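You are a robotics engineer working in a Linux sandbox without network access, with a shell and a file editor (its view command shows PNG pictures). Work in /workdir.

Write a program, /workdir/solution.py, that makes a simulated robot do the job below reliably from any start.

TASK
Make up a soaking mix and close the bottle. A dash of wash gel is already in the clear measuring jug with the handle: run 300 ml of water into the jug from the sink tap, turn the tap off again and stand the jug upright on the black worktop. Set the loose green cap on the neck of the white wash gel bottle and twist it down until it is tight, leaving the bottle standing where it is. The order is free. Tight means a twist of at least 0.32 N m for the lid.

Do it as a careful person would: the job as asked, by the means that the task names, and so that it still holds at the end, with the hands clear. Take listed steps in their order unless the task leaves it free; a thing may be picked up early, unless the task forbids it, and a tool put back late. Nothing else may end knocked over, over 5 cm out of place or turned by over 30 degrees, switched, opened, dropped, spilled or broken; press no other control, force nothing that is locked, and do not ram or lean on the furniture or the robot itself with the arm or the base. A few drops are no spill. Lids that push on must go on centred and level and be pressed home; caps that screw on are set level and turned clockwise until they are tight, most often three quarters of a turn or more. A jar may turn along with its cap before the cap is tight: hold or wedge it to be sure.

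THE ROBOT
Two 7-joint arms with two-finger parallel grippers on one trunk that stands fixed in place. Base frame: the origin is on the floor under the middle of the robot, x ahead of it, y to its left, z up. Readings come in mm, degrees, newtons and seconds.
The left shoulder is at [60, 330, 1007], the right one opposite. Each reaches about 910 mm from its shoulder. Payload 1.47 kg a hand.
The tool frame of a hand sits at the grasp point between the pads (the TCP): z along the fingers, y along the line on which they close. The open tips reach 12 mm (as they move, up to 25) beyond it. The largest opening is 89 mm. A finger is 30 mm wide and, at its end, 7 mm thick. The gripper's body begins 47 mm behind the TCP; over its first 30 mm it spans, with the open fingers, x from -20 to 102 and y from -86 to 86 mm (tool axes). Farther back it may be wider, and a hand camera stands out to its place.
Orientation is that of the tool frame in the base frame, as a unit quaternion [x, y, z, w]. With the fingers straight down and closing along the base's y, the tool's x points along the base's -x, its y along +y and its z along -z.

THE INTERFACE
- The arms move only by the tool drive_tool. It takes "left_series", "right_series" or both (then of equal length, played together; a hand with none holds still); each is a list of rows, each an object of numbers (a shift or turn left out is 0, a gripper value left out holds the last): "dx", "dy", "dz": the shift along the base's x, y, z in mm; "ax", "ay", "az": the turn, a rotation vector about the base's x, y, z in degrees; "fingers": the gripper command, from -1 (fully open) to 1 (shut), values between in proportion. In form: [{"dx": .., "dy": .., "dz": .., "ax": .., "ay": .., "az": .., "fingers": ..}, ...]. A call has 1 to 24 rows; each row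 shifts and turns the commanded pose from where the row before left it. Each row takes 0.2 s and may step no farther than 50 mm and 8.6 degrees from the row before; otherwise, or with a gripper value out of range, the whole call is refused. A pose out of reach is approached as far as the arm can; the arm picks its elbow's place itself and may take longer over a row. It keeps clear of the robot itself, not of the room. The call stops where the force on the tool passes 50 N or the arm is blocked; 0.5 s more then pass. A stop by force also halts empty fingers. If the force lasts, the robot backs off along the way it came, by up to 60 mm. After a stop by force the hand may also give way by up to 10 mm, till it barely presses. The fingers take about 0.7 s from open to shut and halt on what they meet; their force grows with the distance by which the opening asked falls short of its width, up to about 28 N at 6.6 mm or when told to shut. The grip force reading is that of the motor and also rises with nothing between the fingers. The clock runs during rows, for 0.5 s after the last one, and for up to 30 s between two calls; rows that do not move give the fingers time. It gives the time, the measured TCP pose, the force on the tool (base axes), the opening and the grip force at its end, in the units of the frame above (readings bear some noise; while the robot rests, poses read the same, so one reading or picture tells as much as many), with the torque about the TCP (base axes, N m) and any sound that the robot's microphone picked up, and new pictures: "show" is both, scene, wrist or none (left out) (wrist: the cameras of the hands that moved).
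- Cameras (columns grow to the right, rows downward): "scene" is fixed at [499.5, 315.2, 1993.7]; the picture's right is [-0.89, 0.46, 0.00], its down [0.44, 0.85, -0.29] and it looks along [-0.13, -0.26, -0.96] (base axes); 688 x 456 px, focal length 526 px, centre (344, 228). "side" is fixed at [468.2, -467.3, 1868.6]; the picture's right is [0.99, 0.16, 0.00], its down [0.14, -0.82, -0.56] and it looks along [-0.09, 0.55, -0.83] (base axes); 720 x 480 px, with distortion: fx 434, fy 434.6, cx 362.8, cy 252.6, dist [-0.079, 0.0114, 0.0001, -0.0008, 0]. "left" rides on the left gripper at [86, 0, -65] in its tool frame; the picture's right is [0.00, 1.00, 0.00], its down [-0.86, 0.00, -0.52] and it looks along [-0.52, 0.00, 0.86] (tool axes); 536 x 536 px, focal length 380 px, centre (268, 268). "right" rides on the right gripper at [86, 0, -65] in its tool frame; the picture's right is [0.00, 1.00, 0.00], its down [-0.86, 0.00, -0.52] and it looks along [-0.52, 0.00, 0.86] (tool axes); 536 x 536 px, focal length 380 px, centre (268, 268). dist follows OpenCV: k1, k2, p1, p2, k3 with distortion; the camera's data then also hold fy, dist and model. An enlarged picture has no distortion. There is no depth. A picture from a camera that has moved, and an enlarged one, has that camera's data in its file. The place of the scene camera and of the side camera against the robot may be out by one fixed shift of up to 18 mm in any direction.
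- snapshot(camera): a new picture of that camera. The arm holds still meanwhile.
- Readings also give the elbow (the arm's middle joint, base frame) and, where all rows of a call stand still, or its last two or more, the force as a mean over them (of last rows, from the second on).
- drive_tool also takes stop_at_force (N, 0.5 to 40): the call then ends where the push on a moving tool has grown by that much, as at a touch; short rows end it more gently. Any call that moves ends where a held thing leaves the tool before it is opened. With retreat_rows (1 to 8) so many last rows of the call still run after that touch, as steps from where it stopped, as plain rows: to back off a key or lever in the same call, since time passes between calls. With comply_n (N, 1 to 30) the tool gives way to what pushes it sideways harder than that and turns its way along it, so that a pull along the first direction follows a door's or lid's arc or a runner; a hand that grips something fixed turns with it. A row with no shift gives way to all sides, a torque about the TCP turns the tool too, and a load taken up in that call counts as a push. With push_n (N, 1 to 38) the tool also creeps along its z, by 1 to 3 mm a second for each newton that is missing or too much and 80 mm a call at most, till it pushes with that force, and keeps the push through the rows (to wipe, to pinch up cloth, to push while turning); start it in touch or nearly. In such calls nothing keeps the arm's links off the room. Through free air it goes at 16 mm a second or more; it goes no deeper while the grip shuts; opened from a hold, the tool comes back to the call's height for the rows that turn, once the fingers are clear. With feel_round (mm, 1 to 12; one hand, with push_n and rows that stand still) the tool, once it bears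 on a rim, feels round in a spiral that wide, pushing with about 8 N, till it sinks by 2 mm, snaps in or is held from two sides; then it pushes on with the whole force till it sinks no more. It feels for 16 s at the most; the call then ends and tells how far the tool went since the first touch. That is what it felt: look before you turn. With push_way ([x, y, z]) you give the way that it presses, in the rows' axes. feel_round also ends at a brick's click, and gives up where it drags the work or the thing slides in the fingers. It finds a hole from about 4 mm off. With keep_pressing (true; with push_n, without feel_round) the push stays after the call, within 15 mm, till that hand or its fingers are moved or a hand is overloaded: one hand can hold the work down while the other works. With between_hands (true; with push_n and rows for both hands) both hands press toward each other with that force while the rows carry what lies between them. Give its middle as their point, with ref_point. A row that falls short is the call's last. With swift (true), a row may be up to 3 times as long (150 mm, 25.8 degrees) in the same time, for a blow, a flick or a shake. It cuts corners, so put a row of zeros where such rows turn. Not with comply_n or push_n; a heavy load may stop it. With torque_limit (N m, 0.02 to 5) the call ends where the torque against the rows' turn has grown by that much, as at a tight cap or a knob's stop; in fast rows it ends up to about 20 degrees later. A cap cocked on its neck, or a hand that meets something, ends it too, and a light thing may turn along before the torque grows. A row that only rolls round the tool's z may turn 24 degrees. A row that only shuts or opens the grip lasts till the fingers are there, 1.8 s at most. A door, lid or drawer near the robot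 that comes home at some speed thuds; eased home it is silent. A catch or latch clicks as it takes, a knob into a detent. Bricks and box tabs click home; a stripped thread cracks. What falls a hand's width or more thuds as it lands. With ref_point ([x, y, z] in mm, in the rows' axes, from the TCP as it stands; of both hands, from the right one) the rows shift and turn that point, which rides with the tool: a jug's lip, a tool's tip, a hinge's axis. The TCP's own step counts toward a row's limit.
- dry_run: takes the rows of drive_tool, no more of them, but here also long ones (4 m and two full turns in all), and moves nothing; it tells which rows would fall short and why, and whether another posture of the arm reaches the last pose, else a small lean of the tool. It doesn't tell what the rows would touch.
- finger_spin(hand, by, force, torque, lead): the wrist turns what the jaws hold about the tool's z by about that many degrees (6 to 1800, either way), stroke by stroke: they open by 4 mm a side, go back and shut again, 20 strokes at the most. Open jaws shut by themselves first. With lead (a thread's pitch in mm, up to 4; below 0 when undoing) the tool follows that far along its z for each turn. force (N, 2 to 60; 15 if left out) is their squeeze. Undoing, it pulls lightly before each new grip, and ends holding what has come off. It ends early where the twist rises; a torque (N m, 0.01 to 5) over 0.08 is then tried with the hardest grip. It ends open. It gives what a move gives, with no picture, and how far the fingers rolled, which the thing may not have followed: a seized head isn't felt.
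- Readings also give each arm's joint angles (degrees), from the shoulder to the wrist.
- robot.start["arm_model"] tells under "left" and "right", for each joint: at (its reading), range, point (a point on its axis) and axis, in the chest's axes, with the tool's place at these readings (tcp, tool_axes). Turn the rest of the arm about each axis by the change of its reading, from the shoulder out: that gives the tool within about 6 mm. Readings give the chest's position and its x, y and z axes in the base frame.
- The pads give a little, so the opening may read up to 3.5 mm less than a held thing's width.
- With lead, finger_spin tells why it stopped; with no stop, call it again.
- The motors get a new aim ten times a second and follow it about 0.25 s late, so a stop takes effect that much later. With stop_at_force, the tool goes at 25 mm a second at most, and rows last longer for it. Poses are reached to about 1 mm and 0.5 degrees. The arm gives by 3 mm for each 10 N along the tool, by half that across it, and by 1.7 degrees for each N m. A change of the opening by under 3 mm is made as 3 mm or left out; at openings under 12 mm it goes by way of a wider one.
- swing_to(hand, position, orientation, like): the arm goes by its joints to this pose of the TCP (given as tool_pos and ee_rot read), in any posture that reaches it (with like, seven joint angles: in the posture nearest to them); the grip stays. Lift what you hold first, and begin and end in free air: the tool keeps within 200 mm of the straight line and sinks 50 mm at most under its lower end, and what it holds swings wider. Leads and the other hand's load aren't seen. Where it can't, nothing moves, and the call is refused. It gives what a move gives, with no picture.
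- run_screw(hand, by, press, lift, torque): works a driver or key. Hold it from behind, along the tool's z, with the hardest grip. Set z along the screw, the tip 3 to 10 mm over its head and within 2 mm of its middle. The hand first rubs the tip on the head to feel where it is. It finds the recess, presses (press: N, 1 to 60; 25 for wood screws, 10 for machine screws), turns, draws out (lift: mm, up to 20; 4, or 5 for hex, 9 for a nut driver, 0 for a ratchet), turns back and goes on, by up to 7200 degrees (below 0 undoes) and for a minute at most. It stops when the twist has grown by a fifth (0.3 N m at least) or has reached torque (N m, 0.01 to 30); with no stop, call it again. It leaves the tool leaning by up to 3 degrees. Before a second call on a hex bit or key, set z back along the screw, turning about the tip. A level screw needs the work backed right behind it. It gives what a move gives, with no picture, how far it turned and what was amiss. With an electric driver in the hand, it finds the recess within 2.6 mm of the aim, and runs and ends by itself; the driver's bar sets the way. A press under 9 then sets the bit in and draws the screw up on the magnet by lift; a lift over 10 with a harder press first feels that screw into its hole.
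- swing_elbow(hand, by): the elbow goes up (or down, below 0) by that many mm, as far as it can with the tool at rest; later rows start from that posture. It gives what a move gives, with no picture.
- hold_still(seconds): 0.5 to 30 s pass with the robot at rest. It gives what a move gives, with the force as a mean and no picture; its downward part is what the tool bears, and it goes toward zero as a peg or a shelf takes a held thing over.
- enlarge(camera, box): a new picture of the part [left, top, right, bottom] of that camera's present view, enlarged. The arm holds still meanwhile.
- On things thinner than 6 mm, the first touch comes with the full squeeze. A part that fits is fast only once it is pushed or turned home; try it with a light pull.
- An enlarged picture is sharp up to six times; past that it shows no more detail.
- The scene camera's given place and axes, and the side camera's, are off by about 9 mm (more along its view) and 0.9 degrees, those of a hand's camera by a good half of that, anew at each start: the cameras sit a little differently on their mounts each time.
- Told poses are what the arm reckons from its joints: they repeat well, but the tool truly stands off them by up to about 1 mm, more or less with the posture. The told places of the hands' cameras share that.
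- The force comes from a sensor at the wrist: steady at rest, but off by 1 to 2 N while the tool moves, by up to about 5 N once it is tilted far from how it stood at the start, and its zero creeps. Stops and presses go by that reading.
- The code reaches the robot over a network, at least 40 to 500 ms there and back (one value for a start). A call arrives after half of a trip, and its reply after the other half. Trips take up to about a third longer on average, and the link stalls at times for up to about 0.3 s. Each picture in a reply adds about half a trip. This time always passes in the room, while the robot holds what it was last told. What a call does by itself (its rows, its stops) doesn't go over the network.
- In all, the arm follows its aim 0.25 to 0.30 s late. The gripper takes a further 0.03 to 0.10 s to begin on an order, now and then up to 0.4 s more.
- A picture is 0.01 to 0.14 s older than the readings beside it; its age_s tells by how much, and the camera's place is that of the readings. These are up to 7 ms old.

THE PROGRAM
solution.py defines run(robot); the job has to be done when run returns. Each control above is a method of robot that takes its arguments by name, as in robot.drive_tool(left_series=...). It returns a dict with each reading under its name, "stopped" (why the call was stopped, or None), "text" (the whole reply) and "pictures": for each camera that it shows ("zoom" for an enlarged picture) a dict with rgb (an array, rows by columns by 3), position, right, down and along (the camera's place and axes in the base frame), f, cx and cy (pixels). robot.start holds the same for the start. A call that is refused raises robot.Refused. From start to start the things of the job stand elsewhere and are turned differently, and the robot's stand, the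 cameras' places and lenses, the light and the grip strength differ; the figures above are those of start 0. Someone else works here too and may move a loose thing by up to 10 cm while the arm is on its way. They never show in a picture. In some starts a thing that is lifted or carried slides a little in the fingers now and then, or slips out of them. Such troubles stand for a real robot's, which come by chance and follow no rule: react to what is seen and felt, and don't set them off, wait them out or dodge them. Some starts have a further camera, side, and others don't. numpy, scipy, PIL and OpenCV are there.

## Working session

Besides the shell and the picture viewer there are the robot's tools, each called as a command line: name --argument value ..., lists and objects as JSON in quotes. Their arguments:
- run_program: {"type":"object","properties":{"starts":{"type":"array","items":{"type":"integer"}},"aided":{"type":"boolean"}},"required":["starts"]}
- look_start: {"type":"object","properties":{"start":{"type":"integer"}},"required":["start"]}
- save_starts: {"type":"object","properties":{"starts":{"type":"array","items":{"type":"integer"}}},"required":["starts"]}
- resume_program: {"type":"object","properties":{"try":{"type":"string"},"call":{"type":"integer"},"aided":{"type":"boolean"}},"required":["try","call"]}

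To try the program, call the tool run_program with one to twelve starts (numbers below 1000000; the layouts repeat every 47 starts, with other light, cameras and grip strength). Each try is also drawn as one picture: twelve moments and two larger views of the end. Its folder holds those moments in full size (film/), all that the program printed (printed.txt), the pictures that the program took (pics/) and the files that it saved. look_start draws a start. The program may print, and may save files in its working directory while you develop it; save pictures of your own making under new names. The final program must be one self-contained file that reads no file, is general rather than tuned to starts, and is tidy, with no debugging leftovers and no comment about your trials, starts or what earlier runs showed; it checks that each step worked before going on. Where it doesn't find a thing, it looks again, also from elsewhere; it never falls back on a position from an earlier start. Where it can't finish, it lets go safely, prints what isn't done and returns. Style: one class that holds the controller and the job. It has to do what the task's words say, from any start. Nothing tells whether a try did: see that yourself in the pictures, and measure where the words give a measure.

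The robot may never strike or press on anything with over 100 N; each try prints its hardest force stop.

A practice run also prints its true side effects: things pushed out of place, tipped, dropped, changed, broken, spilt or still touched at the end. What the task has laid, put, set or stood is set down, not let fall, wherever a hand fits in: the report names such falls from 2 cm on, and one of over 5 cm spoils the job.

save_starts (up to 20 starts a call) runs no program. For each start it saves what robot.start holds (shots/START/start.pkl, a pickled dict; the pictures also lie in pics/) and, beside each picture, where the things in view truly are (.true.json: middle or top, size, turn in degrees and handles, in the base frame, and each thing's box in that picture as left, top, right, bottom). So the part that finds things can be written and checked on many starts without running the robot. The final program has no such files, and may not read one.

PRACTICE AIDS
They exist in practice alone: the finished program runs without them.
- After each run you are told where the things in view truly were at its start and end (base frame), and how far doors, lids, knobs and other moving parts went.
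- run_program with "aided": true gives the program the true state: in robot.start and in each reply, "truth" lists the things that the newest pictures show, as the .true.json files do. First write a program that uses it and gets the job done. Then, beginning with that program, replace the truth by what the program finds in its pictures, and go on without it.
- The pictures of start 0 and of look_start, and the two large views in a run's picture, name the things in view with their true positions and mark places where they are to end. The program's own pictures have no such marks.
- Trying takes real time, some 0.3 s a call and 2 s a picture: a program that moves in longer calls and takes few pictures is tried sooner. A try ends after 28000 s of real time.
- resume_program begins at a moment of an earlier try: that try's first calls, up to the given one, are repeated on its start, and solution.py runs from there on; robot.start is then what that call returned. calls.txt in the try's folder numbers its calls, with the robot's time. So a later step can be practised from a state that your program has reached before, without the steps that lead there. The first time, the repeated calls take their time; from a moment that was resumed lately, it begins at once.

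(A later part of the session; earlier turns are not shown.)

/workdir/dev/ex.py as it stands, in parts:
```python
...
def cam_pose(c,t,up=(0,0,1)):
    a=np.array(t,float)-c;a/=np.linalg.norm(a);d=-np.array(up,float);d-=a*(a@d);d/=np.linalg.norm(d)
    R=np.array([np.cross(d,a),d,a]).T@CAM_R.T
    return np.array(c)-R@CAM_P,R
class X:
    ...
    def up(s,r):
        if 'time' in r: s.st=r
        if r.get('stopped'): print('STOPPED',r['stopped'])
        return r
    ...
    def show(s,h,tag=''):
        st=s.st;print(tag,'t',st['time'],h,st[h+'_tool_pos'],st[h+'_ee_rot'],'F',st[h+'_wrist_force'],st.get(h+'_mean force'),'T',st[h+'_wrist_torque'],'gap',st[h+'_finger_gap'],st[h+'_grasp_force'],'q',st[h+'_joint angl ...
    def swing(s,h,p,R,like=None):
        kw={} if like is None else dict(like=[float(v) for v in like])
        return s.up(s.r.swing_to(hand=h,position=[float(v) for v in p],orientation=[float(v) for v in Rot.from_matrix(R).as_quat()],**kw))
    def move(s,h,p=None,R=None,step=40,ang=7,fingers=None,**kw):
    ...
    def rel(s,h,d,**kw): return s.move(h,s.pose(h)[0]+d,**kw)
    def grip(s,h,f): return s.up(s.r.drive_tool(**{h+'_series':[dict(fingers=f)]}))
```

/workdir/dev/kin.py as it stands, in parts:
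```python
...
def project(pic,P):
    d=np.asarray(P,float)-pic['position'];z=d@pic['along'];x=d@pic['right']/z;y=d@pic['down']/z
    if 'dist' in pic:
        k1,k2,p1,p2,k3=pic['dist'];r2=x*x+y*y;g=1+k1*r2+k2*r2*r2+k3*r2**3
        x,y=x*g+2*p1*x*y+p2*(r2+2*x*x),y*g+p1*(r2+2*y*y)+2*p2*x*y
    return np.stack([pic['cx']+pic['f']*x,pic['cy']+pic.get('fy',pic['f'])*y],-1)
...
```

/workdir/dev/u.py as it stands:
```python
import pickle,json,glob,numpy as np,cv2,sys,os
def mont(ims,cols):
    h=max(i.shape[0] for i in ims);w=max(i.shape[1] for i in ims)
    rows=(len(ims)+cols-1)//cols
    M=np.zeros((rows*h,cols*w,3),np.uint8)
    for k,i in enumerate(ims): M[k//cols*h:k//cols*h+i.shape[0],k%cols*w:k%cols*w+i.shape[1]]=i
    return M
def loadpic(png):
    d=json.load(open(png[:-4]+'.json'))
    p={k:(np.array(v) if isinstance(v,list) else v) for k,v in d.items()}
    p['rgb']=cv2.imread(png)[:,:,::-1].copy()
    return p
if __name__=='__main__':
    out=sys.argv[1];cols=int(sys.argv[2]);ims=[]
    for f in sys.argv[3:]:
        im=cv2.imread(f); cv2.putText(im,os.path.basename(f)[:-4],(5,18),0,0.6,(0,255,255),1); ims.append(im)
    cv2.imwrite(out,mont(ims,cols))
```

View /tmp/a.png

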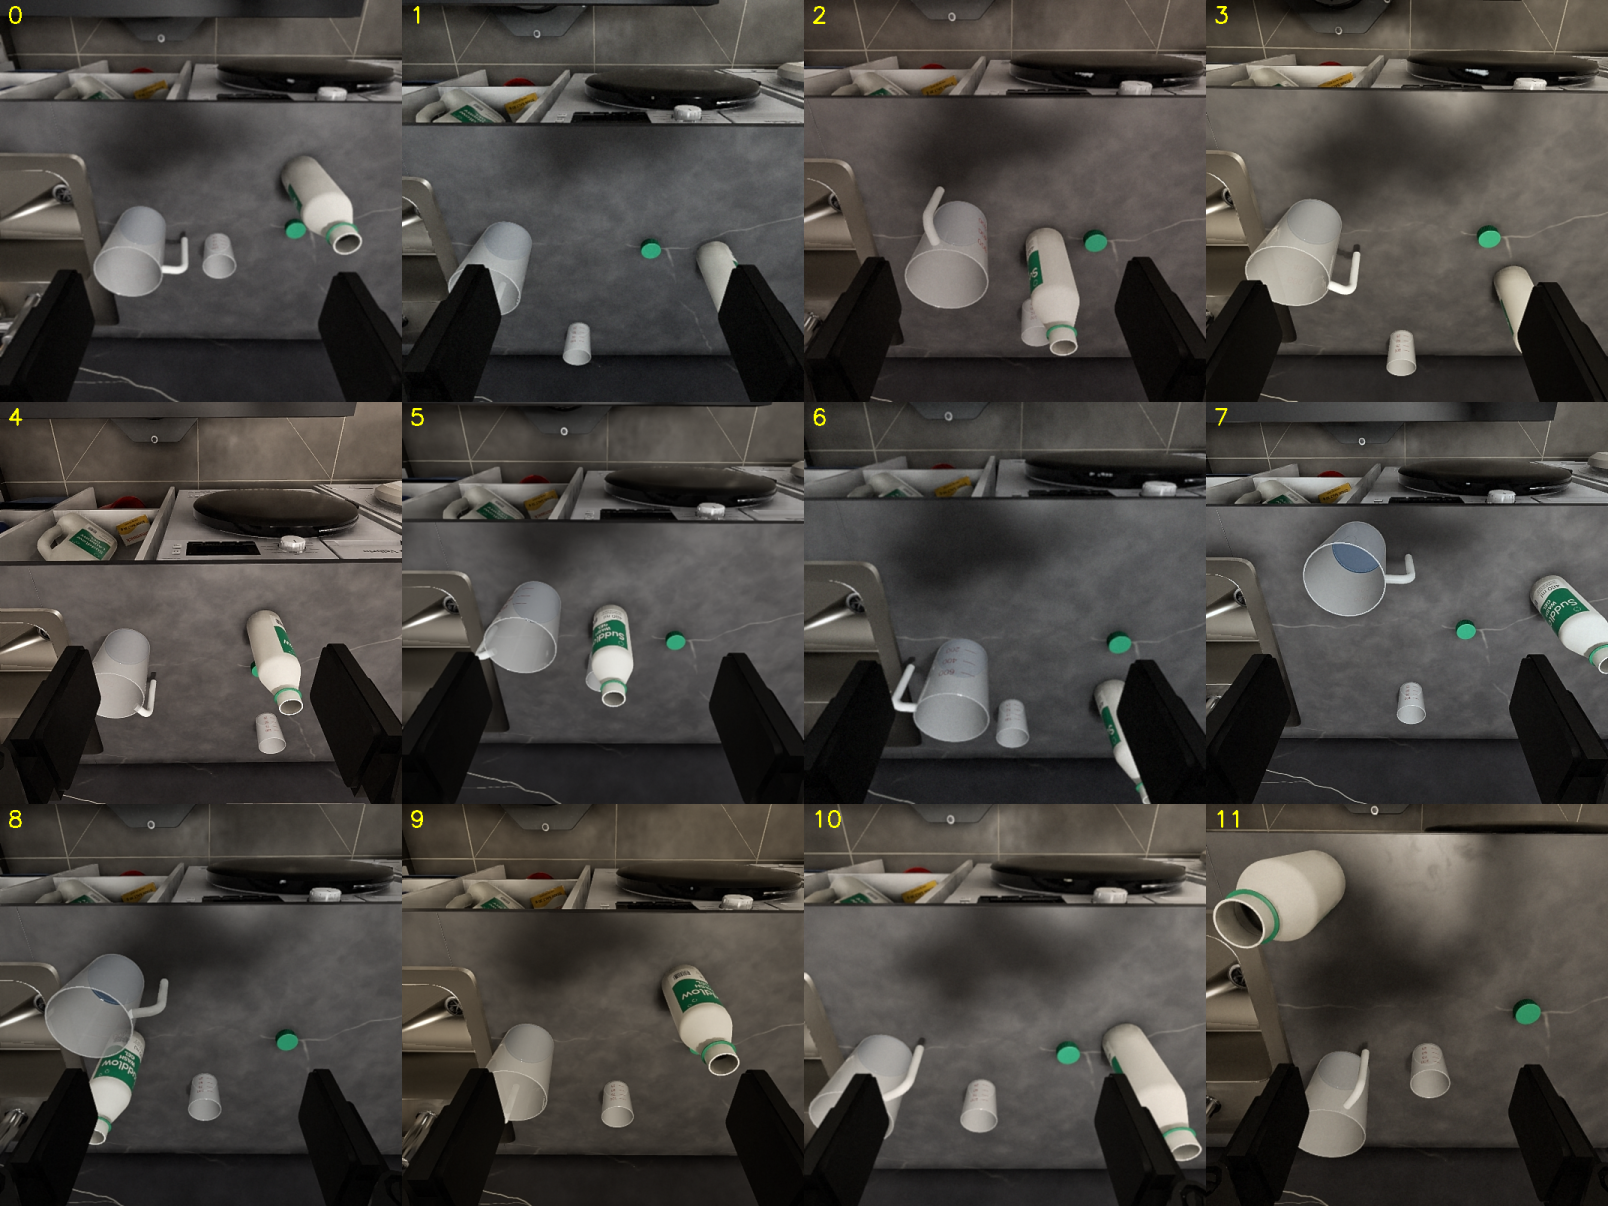

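```bash
cd /workdir; cat > /tmp/t.py <<'E'
import json
def run(robot):
    x=X(robot)
    x.rel('right',[-60,100,60])
    T=np.array([420,180,1330.])
    p,R=cam_pose(np.array([420,-340,1330.]),T,(0,0,-1))
    x.swing('right',p,R);x.show('right')
    x.move('left',(420,180,1200))
    for yaw,f in((0,-1),(0,1),(90,1),(90,-1),(180,0.1)):
        R=Rot.from_euler('z',yaw,degrees=True).as_matrix()@np.diag([-1.,1,-1])
        x.move('left',None,R);x.grip('left',f);x.show('left')
        r=robot.enlarge(camera='right',box=[118,118,418,418])
    for f in (1,.8,.6,.3,0,-.3,-.6,-1):
        x.grip('left',f);x.show('left',f)
E
cat dev/kin.py dev/ex.py /tmp/t.py > solution.py
```

```text
(no output)
```

run_program --starts '[1]'

```text
start 1: the program ran to its end; ended at 28 s after 26 calls; force stops 0; side effects: none; picture: runs/004_start1/film.png
truly, at the start (base frame, mm): measuring jug middle [577.0, 69.0, 985.0], turned -10.0 degrees; black worktop top [630.0, 650.0, 920.0], turned -90.0 degrees; wash gel bottle middle [588.0, 476.0, 1019.0], turned 172.0 degrees
truly, at the end (base frame, mm): measuring jug middle [577.0, 69.0, 985.0], turned -10.0 degrees; black worktop top [630.0, 650.0, 920.0], turned -90.0 degrees; wash gel bottle middle [588.0, 476.0, 1019.0], turned 172.0 degrees; lid middle [570.0, 350.0, 928.0], turned -90.0 degrees; tumble dryer power key middle [354.0, 174.0, 808.0], slid to -0.0 (shut 0.0, open 3.0); tumble dryer start key middle [354.0, 174.0, 772.0], slid to -0.0 (shut 0.0, open 3.0)
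truly, parts that move: tumble dryer power key slides from 0 (shut) to 3 (open) mm: -0 at the start, -0 to -0 on the way, -0 at the end; tumble dryer start key slides from 0 (shut) to 3 (open) mm: -0 at the start, -0 to -0 on the way, -0 at the end
0.06, -0.13] gap 88.8 0.0 q [-20.4, -7.4, -2.7, 77.8, 63.8, 119.6, 96.1] 
 t 6.7 left [419.8, 180.6, 1200.0] [-0.001, 1.0, 0.0, 0.001] F [-0.2, -0.1, 0.0] [-0.18, -0.1, 0.02] T [0.01, -0.02, -0.01] gap 88.8 0.0 q [77.4, -17.4, -42.2, 90.2, -11.9, 102.5, -146.0] 
 t 8.9 left [419.9, 180.5, 1200.0] [-0.001, 1.0, 0.0, 0.001] F [-0.2, -0.1, 0.0] [-0.18, -0.01, 0.03] T [0.01, -0.02, 0.0] gap 0.0 19.1 q [77.4, -17.3, -42.2, 90.2, -11.9, 102.5, -146.1] 
 t 13.1 left [419.9, 180.0, 1200.0] [-0.707, 0.708, -0.002, 0.001] F [-0.2, 0.0, 0.0] [-0.22, -0.04, -0.11] T [0.0, -0.02, 0.0] gap 0.0 19.8 q [62.9, -14.4, -32.1, 90.5, -7.8, 101.5, -60.1] 
 t 15.4 left [419.6, 179.9, 1200.3] [-0.706, 0.708, -0.001, -0.002] F [-0.2, 0.0, 0.1] [-0.2, -0.01, -0.02] T [-0.01, -0.02, 0.0] gap 88.4 0.0 q [62.8, -14.2, -32.3, 90.2, -7.4, 101.8, -60.4] 
 t 19.8 left [419.8, 180.2, 1200.5] [1.0, 0.001, 0.0, 0.002] F [-0.3, 0.0, 0.0] [-0.14, 0.02, 0.13] T [0.0, -0.03, 0.0] gap 39.9 0.1 q [52.3, -12.9, -24.2, 90.3, -5.2, 101.4, 27.7] 
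1 t 21.1 left [419.8, 180.2, 1200.5] [1.0, 0.001, 0.0, 0.002] F [-0.2, 0.0, 0.2] [-0.16, 0.04, 0.11] T [0.01, -0.02, 0.0] gap 0.0 20.1 q [52.3, -12.9, -24.2, 90.3, -5.2, 101.4, 27.7] 
0.8 t 22.1 left [419.8, 180.2, 1200.5] [1.0, 0.001, 0.0, 0.002] F [-0.1, 0.0, 0.2] [-0.15, 0.02, 0.14] T [0.0, -0.01, 0.0] gap 9.9 0.2 q [52.3, -12.9, -24.2, 90.3, -5.2, 101.4, 27.7] 
0.6 t 23.1 left [419.8, 180.2, 1200.5] [1.0, 0.001, 0.0, 0.002] F [-0.2, 0.0, 0.1] [-0.13, 0.03, 0.12] T [0.0, -0.03, 0.0] gap 18.2 0.0 q [52.3, -12.9, -24.2, 90.3, -5.2, 101.4, 27.7] 
0.3 t 24.0 left [419.8, 180.2, 1200.5] [1.0, 0.001, 0.0, 0.002] F [-0.3, 0.1, 0.1] [-0.15, 0.03, 0.14] T [-0.01, -0.04, 0.0] gap 30.7 0.1 q [52.3, -12.9, -24.2, 90.3, -5.2, 101.4, 27.7] 
0 t 25.0 left [419.8, 180.2, 1200.5] [1.0, 0.001, 0.0, 0.002] F [-0.1, 0.0, 0.2] [-0.16, 0.05, 0.15] T [0.0, -0.01, 0.0] gap 43.9 0.0 q [52.3, -12.9, -24.2, 90.3, -5.2, 101.4, 27.7] 
-0.3 t 26.0 left [419.8, 180.2, 1200.5] [1.0, 0.001, 0.0, 0.002] F [-0.1, 0.2, 0.1] [-0.16, 0.04, 0.15] T [-0.03, -0.02, 0.0] gap 58.1 0.1 q [52.3, -12.9, -24.2, 90.3, -5.2, 101.4, 27.7] 
-0.6 t 27.0 left [419.8, 180.2, 1200.5] [1.0, 0.001, 0.0, 0.002] F [-0.1, 0.0, 0.1] [-0.16, 0.05, 0.13] T [0.0, -0.01, 0.0] gap 71.0 0.1 q [52.3, -12.9, -24.2, 90.3, -5.2, 101.4, 27.7] 
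-1 t 28.4 left [419.8, 180.2, 1200.5] [1.0, 0.001, 0.0, 0.002] F [-0.2, 0.1, 0.2] [-0.16, 0.07, 0.15] T [-0.01, -0.03, 0.0] gap 88.8 0.1 q [52.3, -12.9, -24.2, 90.3, -5.2, 101.4, 27.7]
```

```bash
cd /workdir; ls runs/004_start1/pics/*zoom.png; python3 - <<'E'
import sys;sys.path.insert(0,'dev')
from kin import *;from u import *
ims=[]
for f in sorted(glob.glob('runs/004_start1/pics/*zoom.png')):
    p=loadpic(f)
    # rectify onto the plane y=180 : 1.5 px per mm
    xs=np.arange(-150,150,1/1.5);zs=np.arange(400,-50,-1/1.5)
    X,Z=np.meshgrid(xs,zs);uv=project(p,np.stack([420+X,180+0*X,1200+Z],-1)).astype(np.float32)
    im=cv2.remap(p['rgb'][:,:,::-1],uv[...,0],uv[...,1],cv2.INTER_LINEAR)
    im=(255*(im/255.)**.6).astype(np.uint8)
    for x in range(-100,101,50): cv2.line(im,(int((x+150)*1.5),0),(int((x+150)*1.5),700),(0,0,255),1)
    for z in range(0,400,50): cv2.line(im,(0,int((400-z)*1.5)),(450,int((400-z)*1.5)),(0,0,255),1);cv2.putText(im,str(z),(2,int((400-z)*1.5)-2),0,.4,(0,255,255))
    ims.append(im)
cv2.imwrite('/tmp/a.png',mont(ims[:4],4))
E
```

```text
runs/004_start1/pics/007_zoom.png
runs/004_start1/pics/010_zoom.png
runs/004_start1/pics/014_zoom.png
runs/004_start1/pics/017_zoom.png
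runs/004_start1/pics/021_zoom.png
```

View /tmp/a.png

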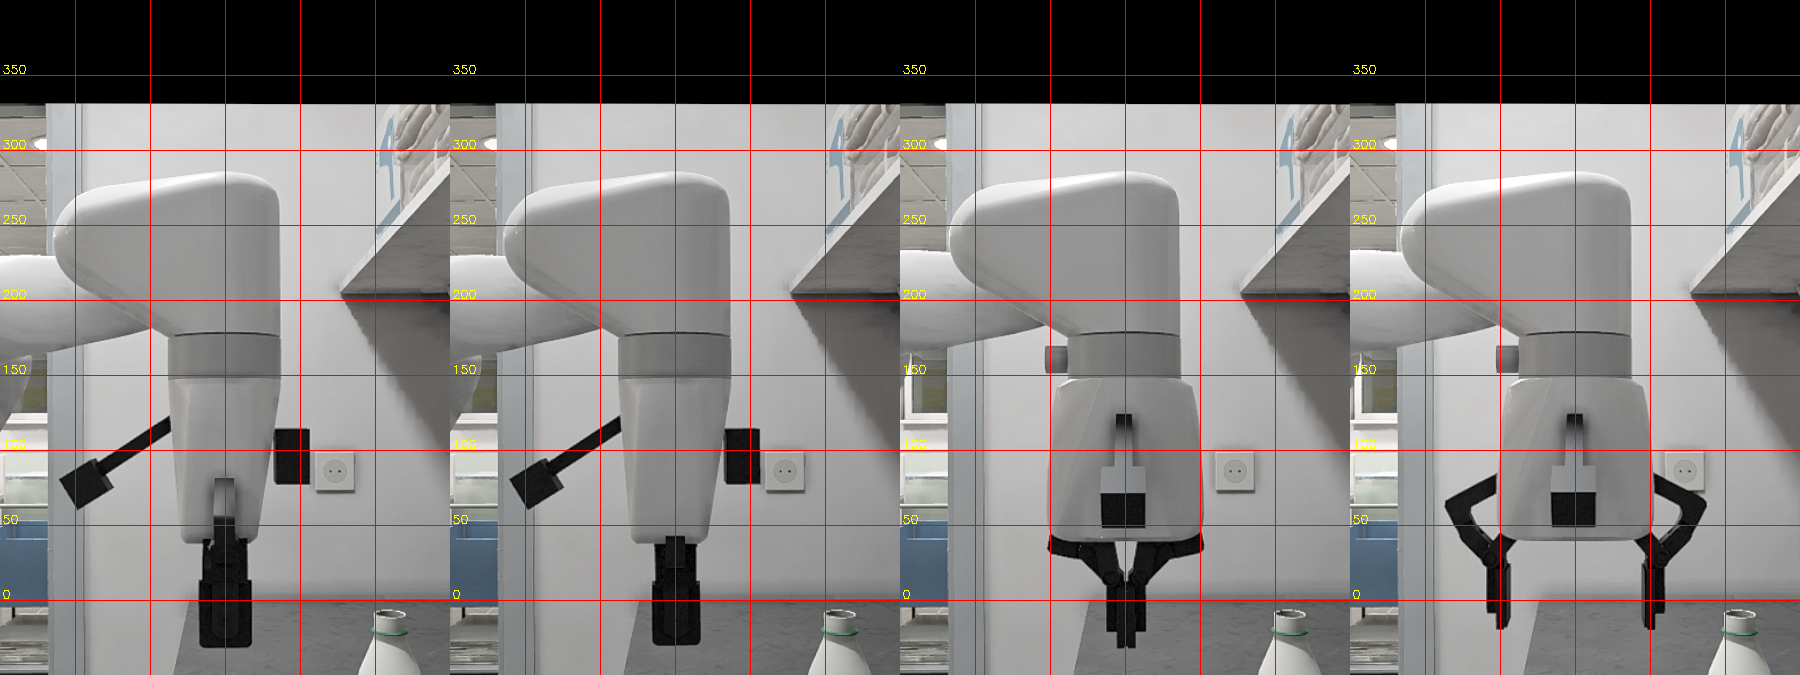

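```bash
cd /workdir; cat > /tmp/t.py <<'E'
import json
def Rz(a): return Rot.from_euler('z',a,degrees=True).as_matrix()
D=np.diag([-1.,1,-1])
def run(robot):
    x=X(robot);h='left'
    B=np.array([588,476,1118.]);C=np.array([570,350,936.])
    x.move(h,(540,330,1220),Rz(90)@D);x.show(h)
    r=robot.snapshot(camera=h)
    x.move(h,(570,350,1000),Rz(90)@D,fingers=-0.4);x.show(h)
    r=robot.snapshot(camera=h)
    x.move(h,(570,350,946),step=15);x.show(h)
    x.grip(h,1);x.show(h)
    x.rel(h,(0,0,40),step=10);x.show(h)
    r=robot.snapshot(camera=h);print(r['truth'])
    x.move(h,(570,350,1180))
    x.move(h,(588,476,1180));x.show(h)
    x.move(h,(588,476,1160));x.show(h)
    r=robot.snapshot(camera=h);print(r['truth'])
    robot.enlarge(camera=h,box=[168,200,368,400])
    u,v=project(robot.start['pictures']['scene'],B)
    robot.enlarge(camera='scene',box=[int(u-60),int(v-50),int(u+60),int(v+30)])
    r=x.rel(h,(0,0,-30),step=2,stop_at_force=3);x.show(h);print(r['text'])
    robot.enlarge(camera='scene',box=[int(u-60),int(v-50),int(u+60),int(v+30)])
    for k in range(14):
        r=x.up(robot.drive_tool(left_series=[dict(az=-5)]*4,push_n=5,torque_limit=0.4) if k<4 else robot.finger_spin(hand=h,by=60,force=25,lead=3,torque=0.45))
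        x.show(h,k);print([ (t['name'],t['centre'],t['yaw'],t['tilt']) for t in r['truth'] if t['name'] in('lid','wash gel bottle')])
        if k in(0,4): print(r['text'])
        print({a:b for a,b in r.items() if not a.startswith(('left_','right_','chest','text','truth','pictures','time'))})
        if k>4 and r['stopped']: break
    robot.enlarge(camera='scene',box=[int(u-60),int(v-50),int(u+60),int(v+30)])
E
cat dev/kin.py dev/ex.py /tmp/t.py > solution.py
```

```text
(no output)
```

run_program --starts '[1]' --aided true

```text
start 1: the program ran to its end; ended at 169 s after 31 calls; force stops 0; side effects: none; picture: runs/005_start1/film.png
truly, at the start (base frame, mm): measuring jug middle [577.0, 69.0, 985.0], turned -10.0 degrees; black worktop top [630.0, 650.0, 920.0], turned -90.0 degrees; wash gel bottle middle [588.0, 476.0, 1019.0], turned 172.0 degrees
truly, at the end (base frame, mm): measuring jug middle [577.0, 69.0, 985.0], turned -10.0 degrees; wash gel bottle middle [592.0, 484.0, 1019.0], turned 37.0 degrees; lid middle [592.0, 484.0, 1114.0], turned -50.0 degrees; dosing cup middle [830.0, 200.0, 955.0], turned -90.0 degrees
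truly, parts that move: tumble dryer power key slides from 0 (shut) to 3 (open) mm: -0 at the start, -0 to -0 on the way, -0 at the end
116.0], 11.0, 0)]
{'stopped': None, 'fingers rolled': 60.0, 'strokes': 2}
7 t 85.7 left [589.9, 479.8, 1134.7] [-0.593, 0.805, 0.008, -0.002] F [-0.3, 0.1, -0.2] [-0.22, 0.11, -0.16] T [-0.02, -0.04, -0.01] gap 56.4 0.1 q [-35.7, 20.9, 28.9, 64.3, -10.7, 97.7, -117.0] 
[('wash gel bottle', [589.0, 480.0, 1019.0], -56.0, 0), ('lid', [589.0, 480.0, 1115.0], -49.0, 0)]
{'stopped': None, 'fingers rolled': 60.0, 'strokes': 2}
8 t 99.7 left [590.9, 479.9, 1134.9] [-0.602, 0.798, 0.013, 0.0] F [-0.1, 0.1, -0.1] [-0.04, 0.23, 0.15] T [-0.02, -0.02, 0.0] gap 56.4 0.0 q [-33.8, 21.0, 26.8, 63.7, -10.7, 97.9, -115.9] 
[('wash gel bottle', [590.0, 483.0, 1019.0], -104.0, 0), ('lid', [590.0, 483.0, 1115.0], -109.0, 0)]
{'stopped': None, 'fingers rolled': 60.0, 'strokes': 2}
9 t 113.6 left [592.4, 479.8, 1135.0] [-0.609, 0.793, 0.013, 0.004] F [0.0, 0.4, 0.1] [0.05, 0.39, -0.02] T [-0.06, 0.0, 0.0] gap 55.4 0.0 q [-32.5, 20.7, 25.0, 63.9, -10.1, 97.4, -115.2] 
[('wash gel bottle', [591.0, 484.0, 1019.0], -141.0, 0), ('lid', [591.0, 484.0, 1115.0], -169.0, 0)]
{'stopped': None, 'fingers rolled': 60.0, 'strokes': 2}
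10 t 127.5 left [592.2, 479.3, 1135.1] [-0.614, 0.789, 0.013, 0.004] F [-0.1, 0.3, -0.2] [-0.22, 0.23, -0.12] T [-0.04, -0.01, 0.0] gap 56.4 0.0 q [-31.5, 20.4, 23.5, 64.3, -9.5, 97.2, -114.7] 
[('wash gel bottle', [592.0, 485.0, 1019.0], 170.0, 0), ('lid', [592.0, 485.0, 1115.0], 131.0, 0)]
{'stopped': None, 'fingers rolled': 60.0, 'strokes': 2}
11 t 141.4 left [592.2, 478.3, 1135.0] [-0.621, 0.784, 0.014, 0.004] F [-0.1, 0.2, -0.2] [-0.03, 0.08, -0.17] T [-0.03, -0.02, 0.0] gap 55.4 0.0 q [-30.2, 20.3, 21.9, 64.2, -9.2, 97.2, -114.0] 
[('wash gel bottle', [594.0, 483.0, 1019.0], 127.0, 0), ('lid', [594.0, 483.0, 1115.0], 71.0, 0)]
{'stopped': None, 'fingers rolled': 60.0, 'strokes': 2}
12 t 155.3 left [592.7, 478.0, 1135.2] [-0.626, 0.78, 0.019, 0.004] F [-0.1, 0.1, -0.3] [-0.1, 0.1, -0.2] T [-0.01, -0.01, 0.0] gap 55.4 0.0 q [-28.8, 20.5, 20.4, 63.5, -9.2, 97.7, -113.3] 
[('wash gel bottle', [592.0, 482.0, 1019.0], 78.0, 0), ('lid', [592.0, 482.0, 1115.0], 10.0, 0)]
{'stopped': None, 'fingers rolled': 60.0, 'strokes': 2}
13 t 169.2 left [593.7, 478.0, 1135.4] [-0.629, 0.777, 0.021, 0.004] F [0.0, 0.0, -0.3] [0.03, 0.05, -0.25] T [0.0, 0.0, 0.0] gap 56.4 0.1 q [-27.7, 20.8, 19.2, 62.9, -9.1, 98.0, -112.9] 
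[('wash gel bottle', [592.0, 484.0, 1019.0], 37.0, 0), ('lid', [592.0, 484.0, 1114.0], -50.0, 0)]
{'stopped': None, 'fingers rolled': 60.0, 'strokes': 2}
```

```bash
cd /workdir; grep -v '^\[{\|^left_\|^right_\|^chest\|^time' runs/005_start1/printed.txt | cut -c1-260 | head -44; ls runs/005_start1/pics/*.png | grep -v 000_; python3 dev/u.py /tmp/a.png 3 $(ls runs/005_start1/pics/*.png | grep -v 000_ | sed -n '2p;4,9p' | head -6)
```

```text
 t 3.2 left [540.5, 330.1, 1220.3] [0.708, -0.706, -0.001, 0.0] F [-0.6, 0.4, 0.2] None T [-0.05, -0.07, 0.0] gap 88.8 0.0 q [44.8, 17.1, -61.6, 60.9, 15.8, 110.2, -100.0] 
 t 5.2 left [568.7, 350.6, 999.3] [-0.705, 0.71, -0.001, 0.0] F [-0.2, 0.0, -0.2] None T [-0.01, -0.03, -0.01] gap 62.0 0.0 q [54.2, 12.5, -61.7, 103.7, 11.7, 70.6, -101.3] 
 t 6.7 left [570.9, 348.9, 946.3] [-0.705, 0.709, -0.001, 0.0] F [-0.3, 0.1, 0.1] None T [0.0, -0.03, 0.0] gap 62.0 0.0 q [51.6, 15.9, -58.7, 109.3, 15.3, 63.0, -103.6] 
 t 7.9 left [570.8, 349.0, 946.3] [-0.705, 0.709, -0.001, 0.0] F [-0.5, 0.1, 0.5] [-0.34, -0.01, 0.37] T [-0.01, -0.03, 0.0] gap 37.3 24.8 q [51.6, 15.9, -58.7, 109.3, 15.3, 63.0, -103.6] 
 t 9.3 left [570.7, 348.9, 986.7] [-0.705, 0.71, -0.002, 0.001] F [-0.2, 0.0, 0.0] None T [0.0, -0.02, -0.01] gap 37.3 25.6 q [52.2, 12.9, -59.3, 105.0, 12.0, 68.6, -101.2] 
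 t 12.3 left [588.1, 476.1, 1179.8] [-0.705, 0.709, -0.002, 0.0] F [-0.6, -0.3, 0.2] None T [0.04, -0.08, 0.01] gap 37.3 25.3 q [13.1, 30.9, -55.2, 48.7, 27.0, 110.2, -118.3] 
 t 13.1 left [587.9, 476.8, 1160.8] [-0.705, 0.709, -0.002, 0.001] F [-0.2, 0.2, 0.0] None T [-0.03, -0.03, 0.0] gap 37.3 25.5 q [18.2, 28.2, -56.4, 57.4, 24.3, 104.6, -118.5] 
STOPPED stopped in row 15 (left hand): the force on the tool changed by as much as was asked; the commanded pose now lies on the row's line, as far along as the tool got
 t 17.0 left [588.2, 476.4, 1134.7] [-0.705, 0.709, -0.002, 0.001] F [0.2, 0.0, 0.2] None T [0.0, -0.02, 0.01] gap 37.3 25.0 q [24.0, 26.7, -59.8, 65.9, 23.3, 99.0, -119.2] 
left joints allow a turn about the tool's z of: [60.0, -310.0]
stopped in row 15 (left hand): the force on the tool changed by as much as was asked; the commanded pose now lies on the row's line, as far along as the tool got
0 t 18.5 left [587.8, 475.6, 1134.6] [-0.571, 0.821, -0.003, 0.002] F [0.2, -0.4, 5.1] None T [-0.01, 0.08, 0.03] gap 37.3 24.4 q [22.3, 24.6, -55.4, 66.8, 20.6, 97.8, -137.8] 
[('wash gel bottle', [588.0, 476.0, 1019.0], 168.0, 0), ('lid', [588.0, 476.0, 1116.0], -110.0, 0)]
left joints allow a turn about the tool's z of: [40.0, -330.0]
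{'stopped': None, "left joints allow a turn about the tool's z of": [40.0, -330.0]}
1 t 19.9 left [588.0, 476.1, 1134.6] [-0.423, 0.906, -0.003, 0.002] F [0.5, -0.4, 4.9] None T [-0.03, 0.09, 0.02] gap 37.3 25.6 q [19.7, 23.4, -50.9, 66.8, 18.5, 97.3, -156.2] 
[('wash gel bottle', [588.0, 477.0, 1019.0], 157.0, 0), ('lid', [588.0, 477.0, 1116.0], -130.0, 0)]
{'stopped': None, "left joints allow a turn about the tool's z of": [20.0, -350.0]}
2 t 21.3 left [587.7, 475.8, 1134.4] [-0.257, 0.966, -0.003, 0.002] F [0.1, -1.0, 4.7] None T [-0.04, 0.08, 0.0] gap 37.3 25.1 q [17.2, 22.3, -46.6, 66.9, 16.5, 97.0, -175.3] 
[('wash gel bottle', [588.0, 476.0, 1019.0], 153.0, 0), ('lid', [588.0, 476.0, 1116.0], -150.0, 0)]
{'stopped': None, "left joints allow a turn about the tool's z of": [0.0, -360.0]}
3 t 22.8 left [588.4, 476.5, 1135.0] [-0.085, 0.996, -0.001, 0.001] F [0.8, -0.3, 3.6] None T [-0.04, -0.13, 0.02] gap 37.3 25.0 q [-47.6, 22.6, 46.0, 66.2, -16.1, 97.3, -176.3] 
[('wash gel bottle', [589.0, 477.0, 1019.0], 144.0, 0), ('lid', [589.0, 477.0, 1116.0], -170.0, 0)]
{'stopped': None, "left joints allow a turn about the tool's z of": [0.0, -360.0]}
4 t 43.9 left [589.0, 477.7, 1134.3] [-0.574, 0.819, 0.002, -0.005] F [-0.3, 0.0, 0.3] [-0.15, 0.08, 0.25] T [0.0, -0.03, 0.0] gap 55.4 0.1 q [-40.8, 21.5, 36.0, 65.0, -12.5, 97.7, -118.3] 
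[('wash gel bottle', [588.0, 478.0, 1019.0], 107.0, 0), ('lid', [588.0, 478.0, 1116.0], 131.0, 0)]
fingers rolled: 60.0
strokes: 2
{'stopped': None, 'fingers rolled': 60.0, 'strokes': 2}
5 t 57.8 left [589.7, 478.5, 1134.2] [-0.581, 0.814, 0.002, -0.002] F [-0.2, 0.0, 0.1] [-0.33, 0.02, 0.19] T [0.0, -0.02, 0.0] gap 56.4 0.1 q [-39.2, 20.9, 33.4, 65.3, -11.5, 97.2, -118.0] 
[('wash gel bottle', [588.0, 478.0, 1019.0], 51.0, 0), ('lid', [588.0, 478.0, 1116.0], 71.0, 0)]
{'stopped': None, 'fingers rolled': 60.0, 'strokes': 2}
6 t 71.7 left [590.0, 479.5, 1134.5] [-0.586, 0.811, 0.005, -0.005] F [-0.3, 0.1, 0.1] [-0.39, -0.01, 0.07] T [-0.02, -0.04, 0.0] gap 55.4 0.0 q [-37.2, 21.4, 31.1, 64.0, -11.2, 98.1, -117.7] 
[('wash gel bottle', [589.0, 480.0, 1019.0], 1.0, 0), ('lid', [589.0, 480.0, 1116.0], 11.0, 0)]
{'stopped': None, 'fingers rolled': 60.0, 'strokes': 2}
7 t 85.7 left [589.9, 479.8, 1134.7] [-0.593, 0.805, 0.008, -0.002] F [-0.3, 0.1, -0.2] [-0.22, 0.11, -0.16] T [-0.02, -0.04, -0.01] gap 56.4 0.1 q [-35.7, 20.9, 28.9, 64.3, -10.7, 97.7, -117.0] 
[('wash gel bottle', [589.0, 480.0, 1019.0], -56.0, 0), ('lid', [589.0, 480.0, 1115.0], -49.0, 0)]
{'stopped': None, 'fingers rolled': 60.0, 'strokes': 2}
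8 t 99.7 left [590.9, 479.9, 1134.9] [-0.602, 0.798, 0.013, 0.0] F [-0.1, 0.1, -0.1] [-0.04, 0.23, 0.15] T [-0.02, -0.02, 0.0] gap 56.4 0.0 q [-33.8, 21.0, 26.8, 63.7, -10.7, 97.9, -115.9] 
[('wash gel bottle', [590.0, 483.0, 1019.0], -104.0, 0), ('lid', [590.0, 483.0, 1115.0], -109.0, 0)]
{'stopped': None, 'fingers rolled': 60.0, 'strokes': 2}
9 t 113.6 left [592.4, 479.8, 1135.0] [-0.609, 0.793, 0.013, 0.004] F [0.0, 0.4, 0.1] [0.05, 0.39, -0.02] T [-0.06, 0.0, 0.0] gap 55.4 0.0 q [-32.5, 20.7, 25.0, 63.9, -10.1, 97.4, -115.2] 
[('wash gel bottle', [591.0, 484.0, 1019.0], -141.0, 0), ('lid', [591.0, 484.0, 1115.0], -169.0, 0)]
{'stopped': None, 'fingers rolled': 60.0, 'strokes': 2}
runs/005_start1/pics/002_left.png
runs/005_start1/pics/005_left.png
runs/005_start1/pics/009_left.png
runs/005_start1/pics/014_left.png
runs/005_start1/pics/015_zoom.png
runs/005_start1/pics/016_zoom.png
runs/005_start1/pics/019_zoom.png
runs/005_start1/pics/045_zoom.png
```

View /tmp/a.png

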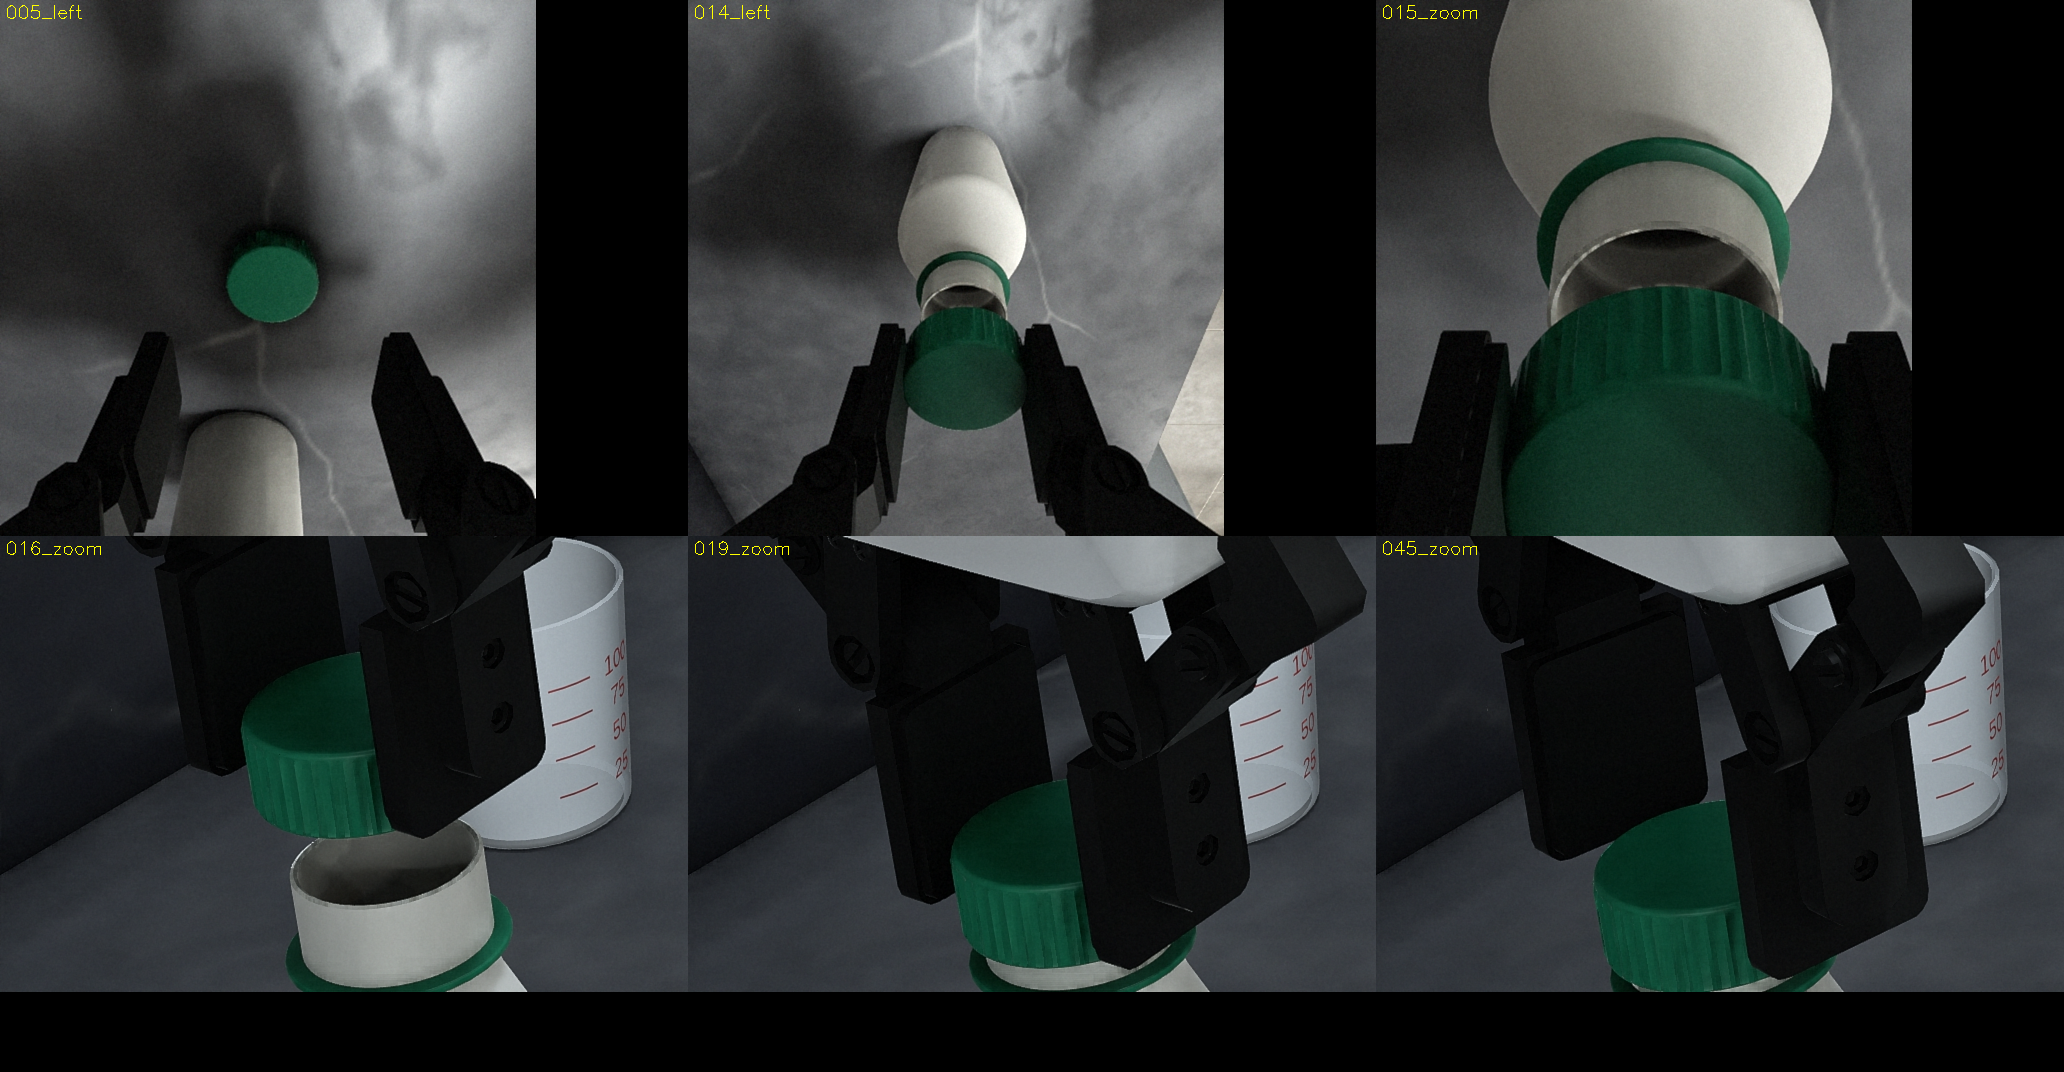

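```bash
cd /workdir; sed -n 12,24p runs/005_start1/calls.txt; cat >> dev/ex.py <<'E'
    def tr(s,*names):
        print('      ',[(t['name'],t['centre'],t.get('yaw',t.get('now')),t.get('tilt')) for t in s.st.get('truth',[]) if any(n in t['name'] for n in names)])
def Rz(a): return Rot.from_euler('z',a,degrees=True).as_matrix()
D=np.diag([-1.,1,-1])
E
cat > /tmp/t.py <<'E'
def run(robot):
    x=X(robot);h='left'
    x.show(h)
    for push in (10,20,30,30,30,30,30,30,30,30):
        x.grip(h,-0.25);x.move(h,(588,476,1134),Rz(180)@D,ang=8)
        x.grip(h,1);x.show(h,'grip')
        r=x.up(robot.drive_tool(left_series=[dict()]*5,push_n=push));x.show(h,'push %d'%push);x.tr('lid','bottle')
        for k in range(2):
            r=x.up(robot.drive_tool(left_series=[dict(az=-5)]*6,push_n=push,torque_limit=0.5));x.show(h,k);x.tr('lid','bottle')
            if r['stopped']: return
        r=x.up(robot.drive_tool(left_series=[dict()]*5,push_n=2));x.show(h,'relax')
E
cat dev/kin.py dev/ex.py /tmp/t.py > solution.py
```

```text
12 13.2 s snapshot
13 13.3 s enlarge
14 13.4 s enlarge
15 17.0 s drive_tool
16 17.1 s enlarge
17 18.5 s drive_tool
18 19.9 s drive_tool
19 21.3 s drive_tool
20 22.8 s drive_tool
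21 43.9 s finger_spin
22 57.8 s finger_spin
23 71.7 s finger_spin
24 85.7 s finger_spin
```

resume_program --try "runs/005_start1" --call 17 --aided true

```text
start 1: the program ran to its end; ended at 137 s after 70 calls; force stops 0; side effects: detergent bottle is still touched; detergent bottle/cap is still touched; picture: runs/006_start1/film.png
truly, at the start (base frame, mm): measuring jug middle [577.0, 69.0, 985.0], turned -10.0 degrees; black worktop top [630.0, 650.0, 920.0], turned -90.0 degrees; wash gel bottle middle [588.0, 476.0, 1019.0], turned 172.0 degrees
truly, at the end (base frame, mm): measuring jug middle [577.0, 69.0, 985.0], turned -10.0 degrees; black worktop top [630.0, 650.0, 920.0], turned -90.0 degrees; wash gel bottle middle [589.0, 476.0, 1019.0], turned -124.0 degrees; lid middle [589.0, 476.0, 1114.0], turned 80.0 degrees; dryer water tank middle [573.0, 619.0, 782.0], turned -90.0 degrees; dosing cup middle [830.0, 200.0, 955.0], turned -90.0 degrees; tumble dryer programme dial middle [345.0, 423.0, 783.0], turned to 0.0 degrees (shut -144.0, open 144.0)
truly, parts that move: tumble dryer programme dial turns from -144 (shut) to 144 (open) degrees: 0 at the start, 0 to 0 on the way, 0 at the end; tumble dryer delay key slides from 0 (shut) to 3 (open) mm: -0 at the start, -0 to -0 on the way, -0 at the end; tumble dryer level key slides from 0 (shut) to 3 (open) mm: -0 at the start, -0 to -0 on the way, -0 at the end; tumble dryer power key slides from 0 (shut) to 3 (open) mm: -0 at the start, -0 to -0 on the way, -0 at the end; tumble dryer time key slides from 0 (shut) to 3 (open) mm: -0 at the start, -0 to -0 on the way, -0 at the end; tumble dryer buzzer key slides from 0 (shut) to 3 (open) mm: -0 at the start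, -0 to -0 on the way, -0 at the end; tumble dryer start key slides from 0 (shut) to 3 (open) mm: -0 at the start, -0 to -0 on the way, -0 at the end
rip t 117.9 left [587.9, 476.1, 1133.7] [1.0, 0.0, -0.002, 0.002] F [-0.1, 0.2, 0.0] [-0.15, 0.11, 0.03] T [-0.05, -0.01, 0.0] gap 37.3 24.6 q [12.8, 21.5, -40.2, 66.1, 13.9, 97.2, -23.6] 
push 30 t 119.5 left [587.0, 475.9, 1133.3] [1.0, -0.002, 0.013, 0.0] F [-3.1, -2.5, 28.8] [-2.09, -1.72, 17.71] T [-0.12, -0.02, -0.04] gap 37.3 24.6 q [14.2, 19.1, -40.2, 69.8, 12.9, 94.0, -23.4] 
       [('wash gel bottle', [588.0, 476.0, 1019.0], -28.0, 0), ('lid', [588.0, 476.0, 1114.0], 176.0, 0)]
0 t 121.7 left [588.5, 476.9, 1126.5] [0.966, -0.257, 0.014, -0.005] F [2.8, 0.0, 27.5] None T [-0.12, -0.05, 0.16] gap 37.3 24.9 q [11.2, 18.0, -35.4, 71.4, 10.9, 92.2, -51.9] 
       [('wash gel bottle', [590.0, 477.0, 1019.0], -51.0, 0), ('lid', [590.0, 477.0, 1114.0], 153.0, 0)]
1 t 123.4 left [588.6, 476.5, 1115.0] [0.867, -0.499, 0.01, -0.007] F [-1.1, -0.8, 25.1] None T [-0.2, 0.11, 0.18] gap 37.3 23.9 q [8.4, 16.8, -30.8, 74.1, 9.0, 90.1, -80.9] 
       [('wash gel bottle', [589.0, 476.0, 1019.0], -71.0, 0), ('lid', [589.0, 476.0, 1114.0], 133.0, 0)]
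relax t 125.0 left [588.5, 476.6, 1115.0] [0.866, -0.5, 0.005, -0.004] F [1.2, 0.5, 2.8] [0.92, 0.18, 7.51] T [0.01, -0.34, 0.04] gap 37.3 24.1 q [8.2, 17.2, -30.6, 73.3, 8.9, 91.0, -81.0] 
grip t 130.1 left [588.3, 476.0, 1133.8] [1.0, -0.001, 0.001, -0.001] F [-0.1, 0.0, 0.0] [-0.16, 0.05, -0.11] T [-0.03, -0.02, 0.0] gap 37.3 25.0 q [10.9, 20.4, -36.7, 66.8, 12.0, 96.3, -22.7] 
push 30 t 131.7 left [587.8, 475.2, 1133.5] [1.0, -0.001, 0.015, -0.003] F [-2.8, -2.6, 28.4] [-1.6, -2.09, 19.43] T [-0.1, 0.02, 0.05] gap 37.3 24.8 q [12.0, 18.3, -36.6, 70.0, 11.2, 93.4, -22.3] 
       [('wash gel bottle', [589.0, 476.0, 1019.0], -71.0, 0), ('lid', [589.0, 476.0, 1114.0], 133.0, 0)]
0 t 133.5 left [589.2, 476.7, 1124.4] [0.966, -0.256, 0.018, -0.005] F [2.0, 1.0, 28.0] None T [-0.15, 0.0, 0.18] gap 37.3 24.3 q [9.1, 17.0, -32.1, 72.5, 9.7, 91.0, -51.1] 
       [('wash gel bottle', [590.0, 477.0, 1019.0], -100.0, 0), ('lid', [590.0, 477.0, 1114.0], 104.0, 0)]
1 t 135.3 left [589.0, 476.7, 1110.3] [0.867, -0.498, 0.009, -0.001] F [0.2, -0.3, 21.9] None T [-0.22, 0.28, 0.06] gap 37.3 24.8 q [5.9, 16.9, -27.8, 74.1, 8.6, 90.1, -80.6] 
       [('wash gel bottle', [589.0, 476.0, 1019.0], -123.0, 0), ('lid', [589.0, 476.0, 1114.0], 81.0, 0)]
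relax t 136.9 left [588.5, 475.9, 1110.7] [0.865, -0.502, 0.006, 0.0] F [1.4, 0.2, 2.4] [1.33, 0.24, 6.75] T [-0.04, -0.18, 0.04] gap 37.3 25.3 q [5.9, 16.9, -27.6, 73.9, 8.3, 90.6, -80.8]
```

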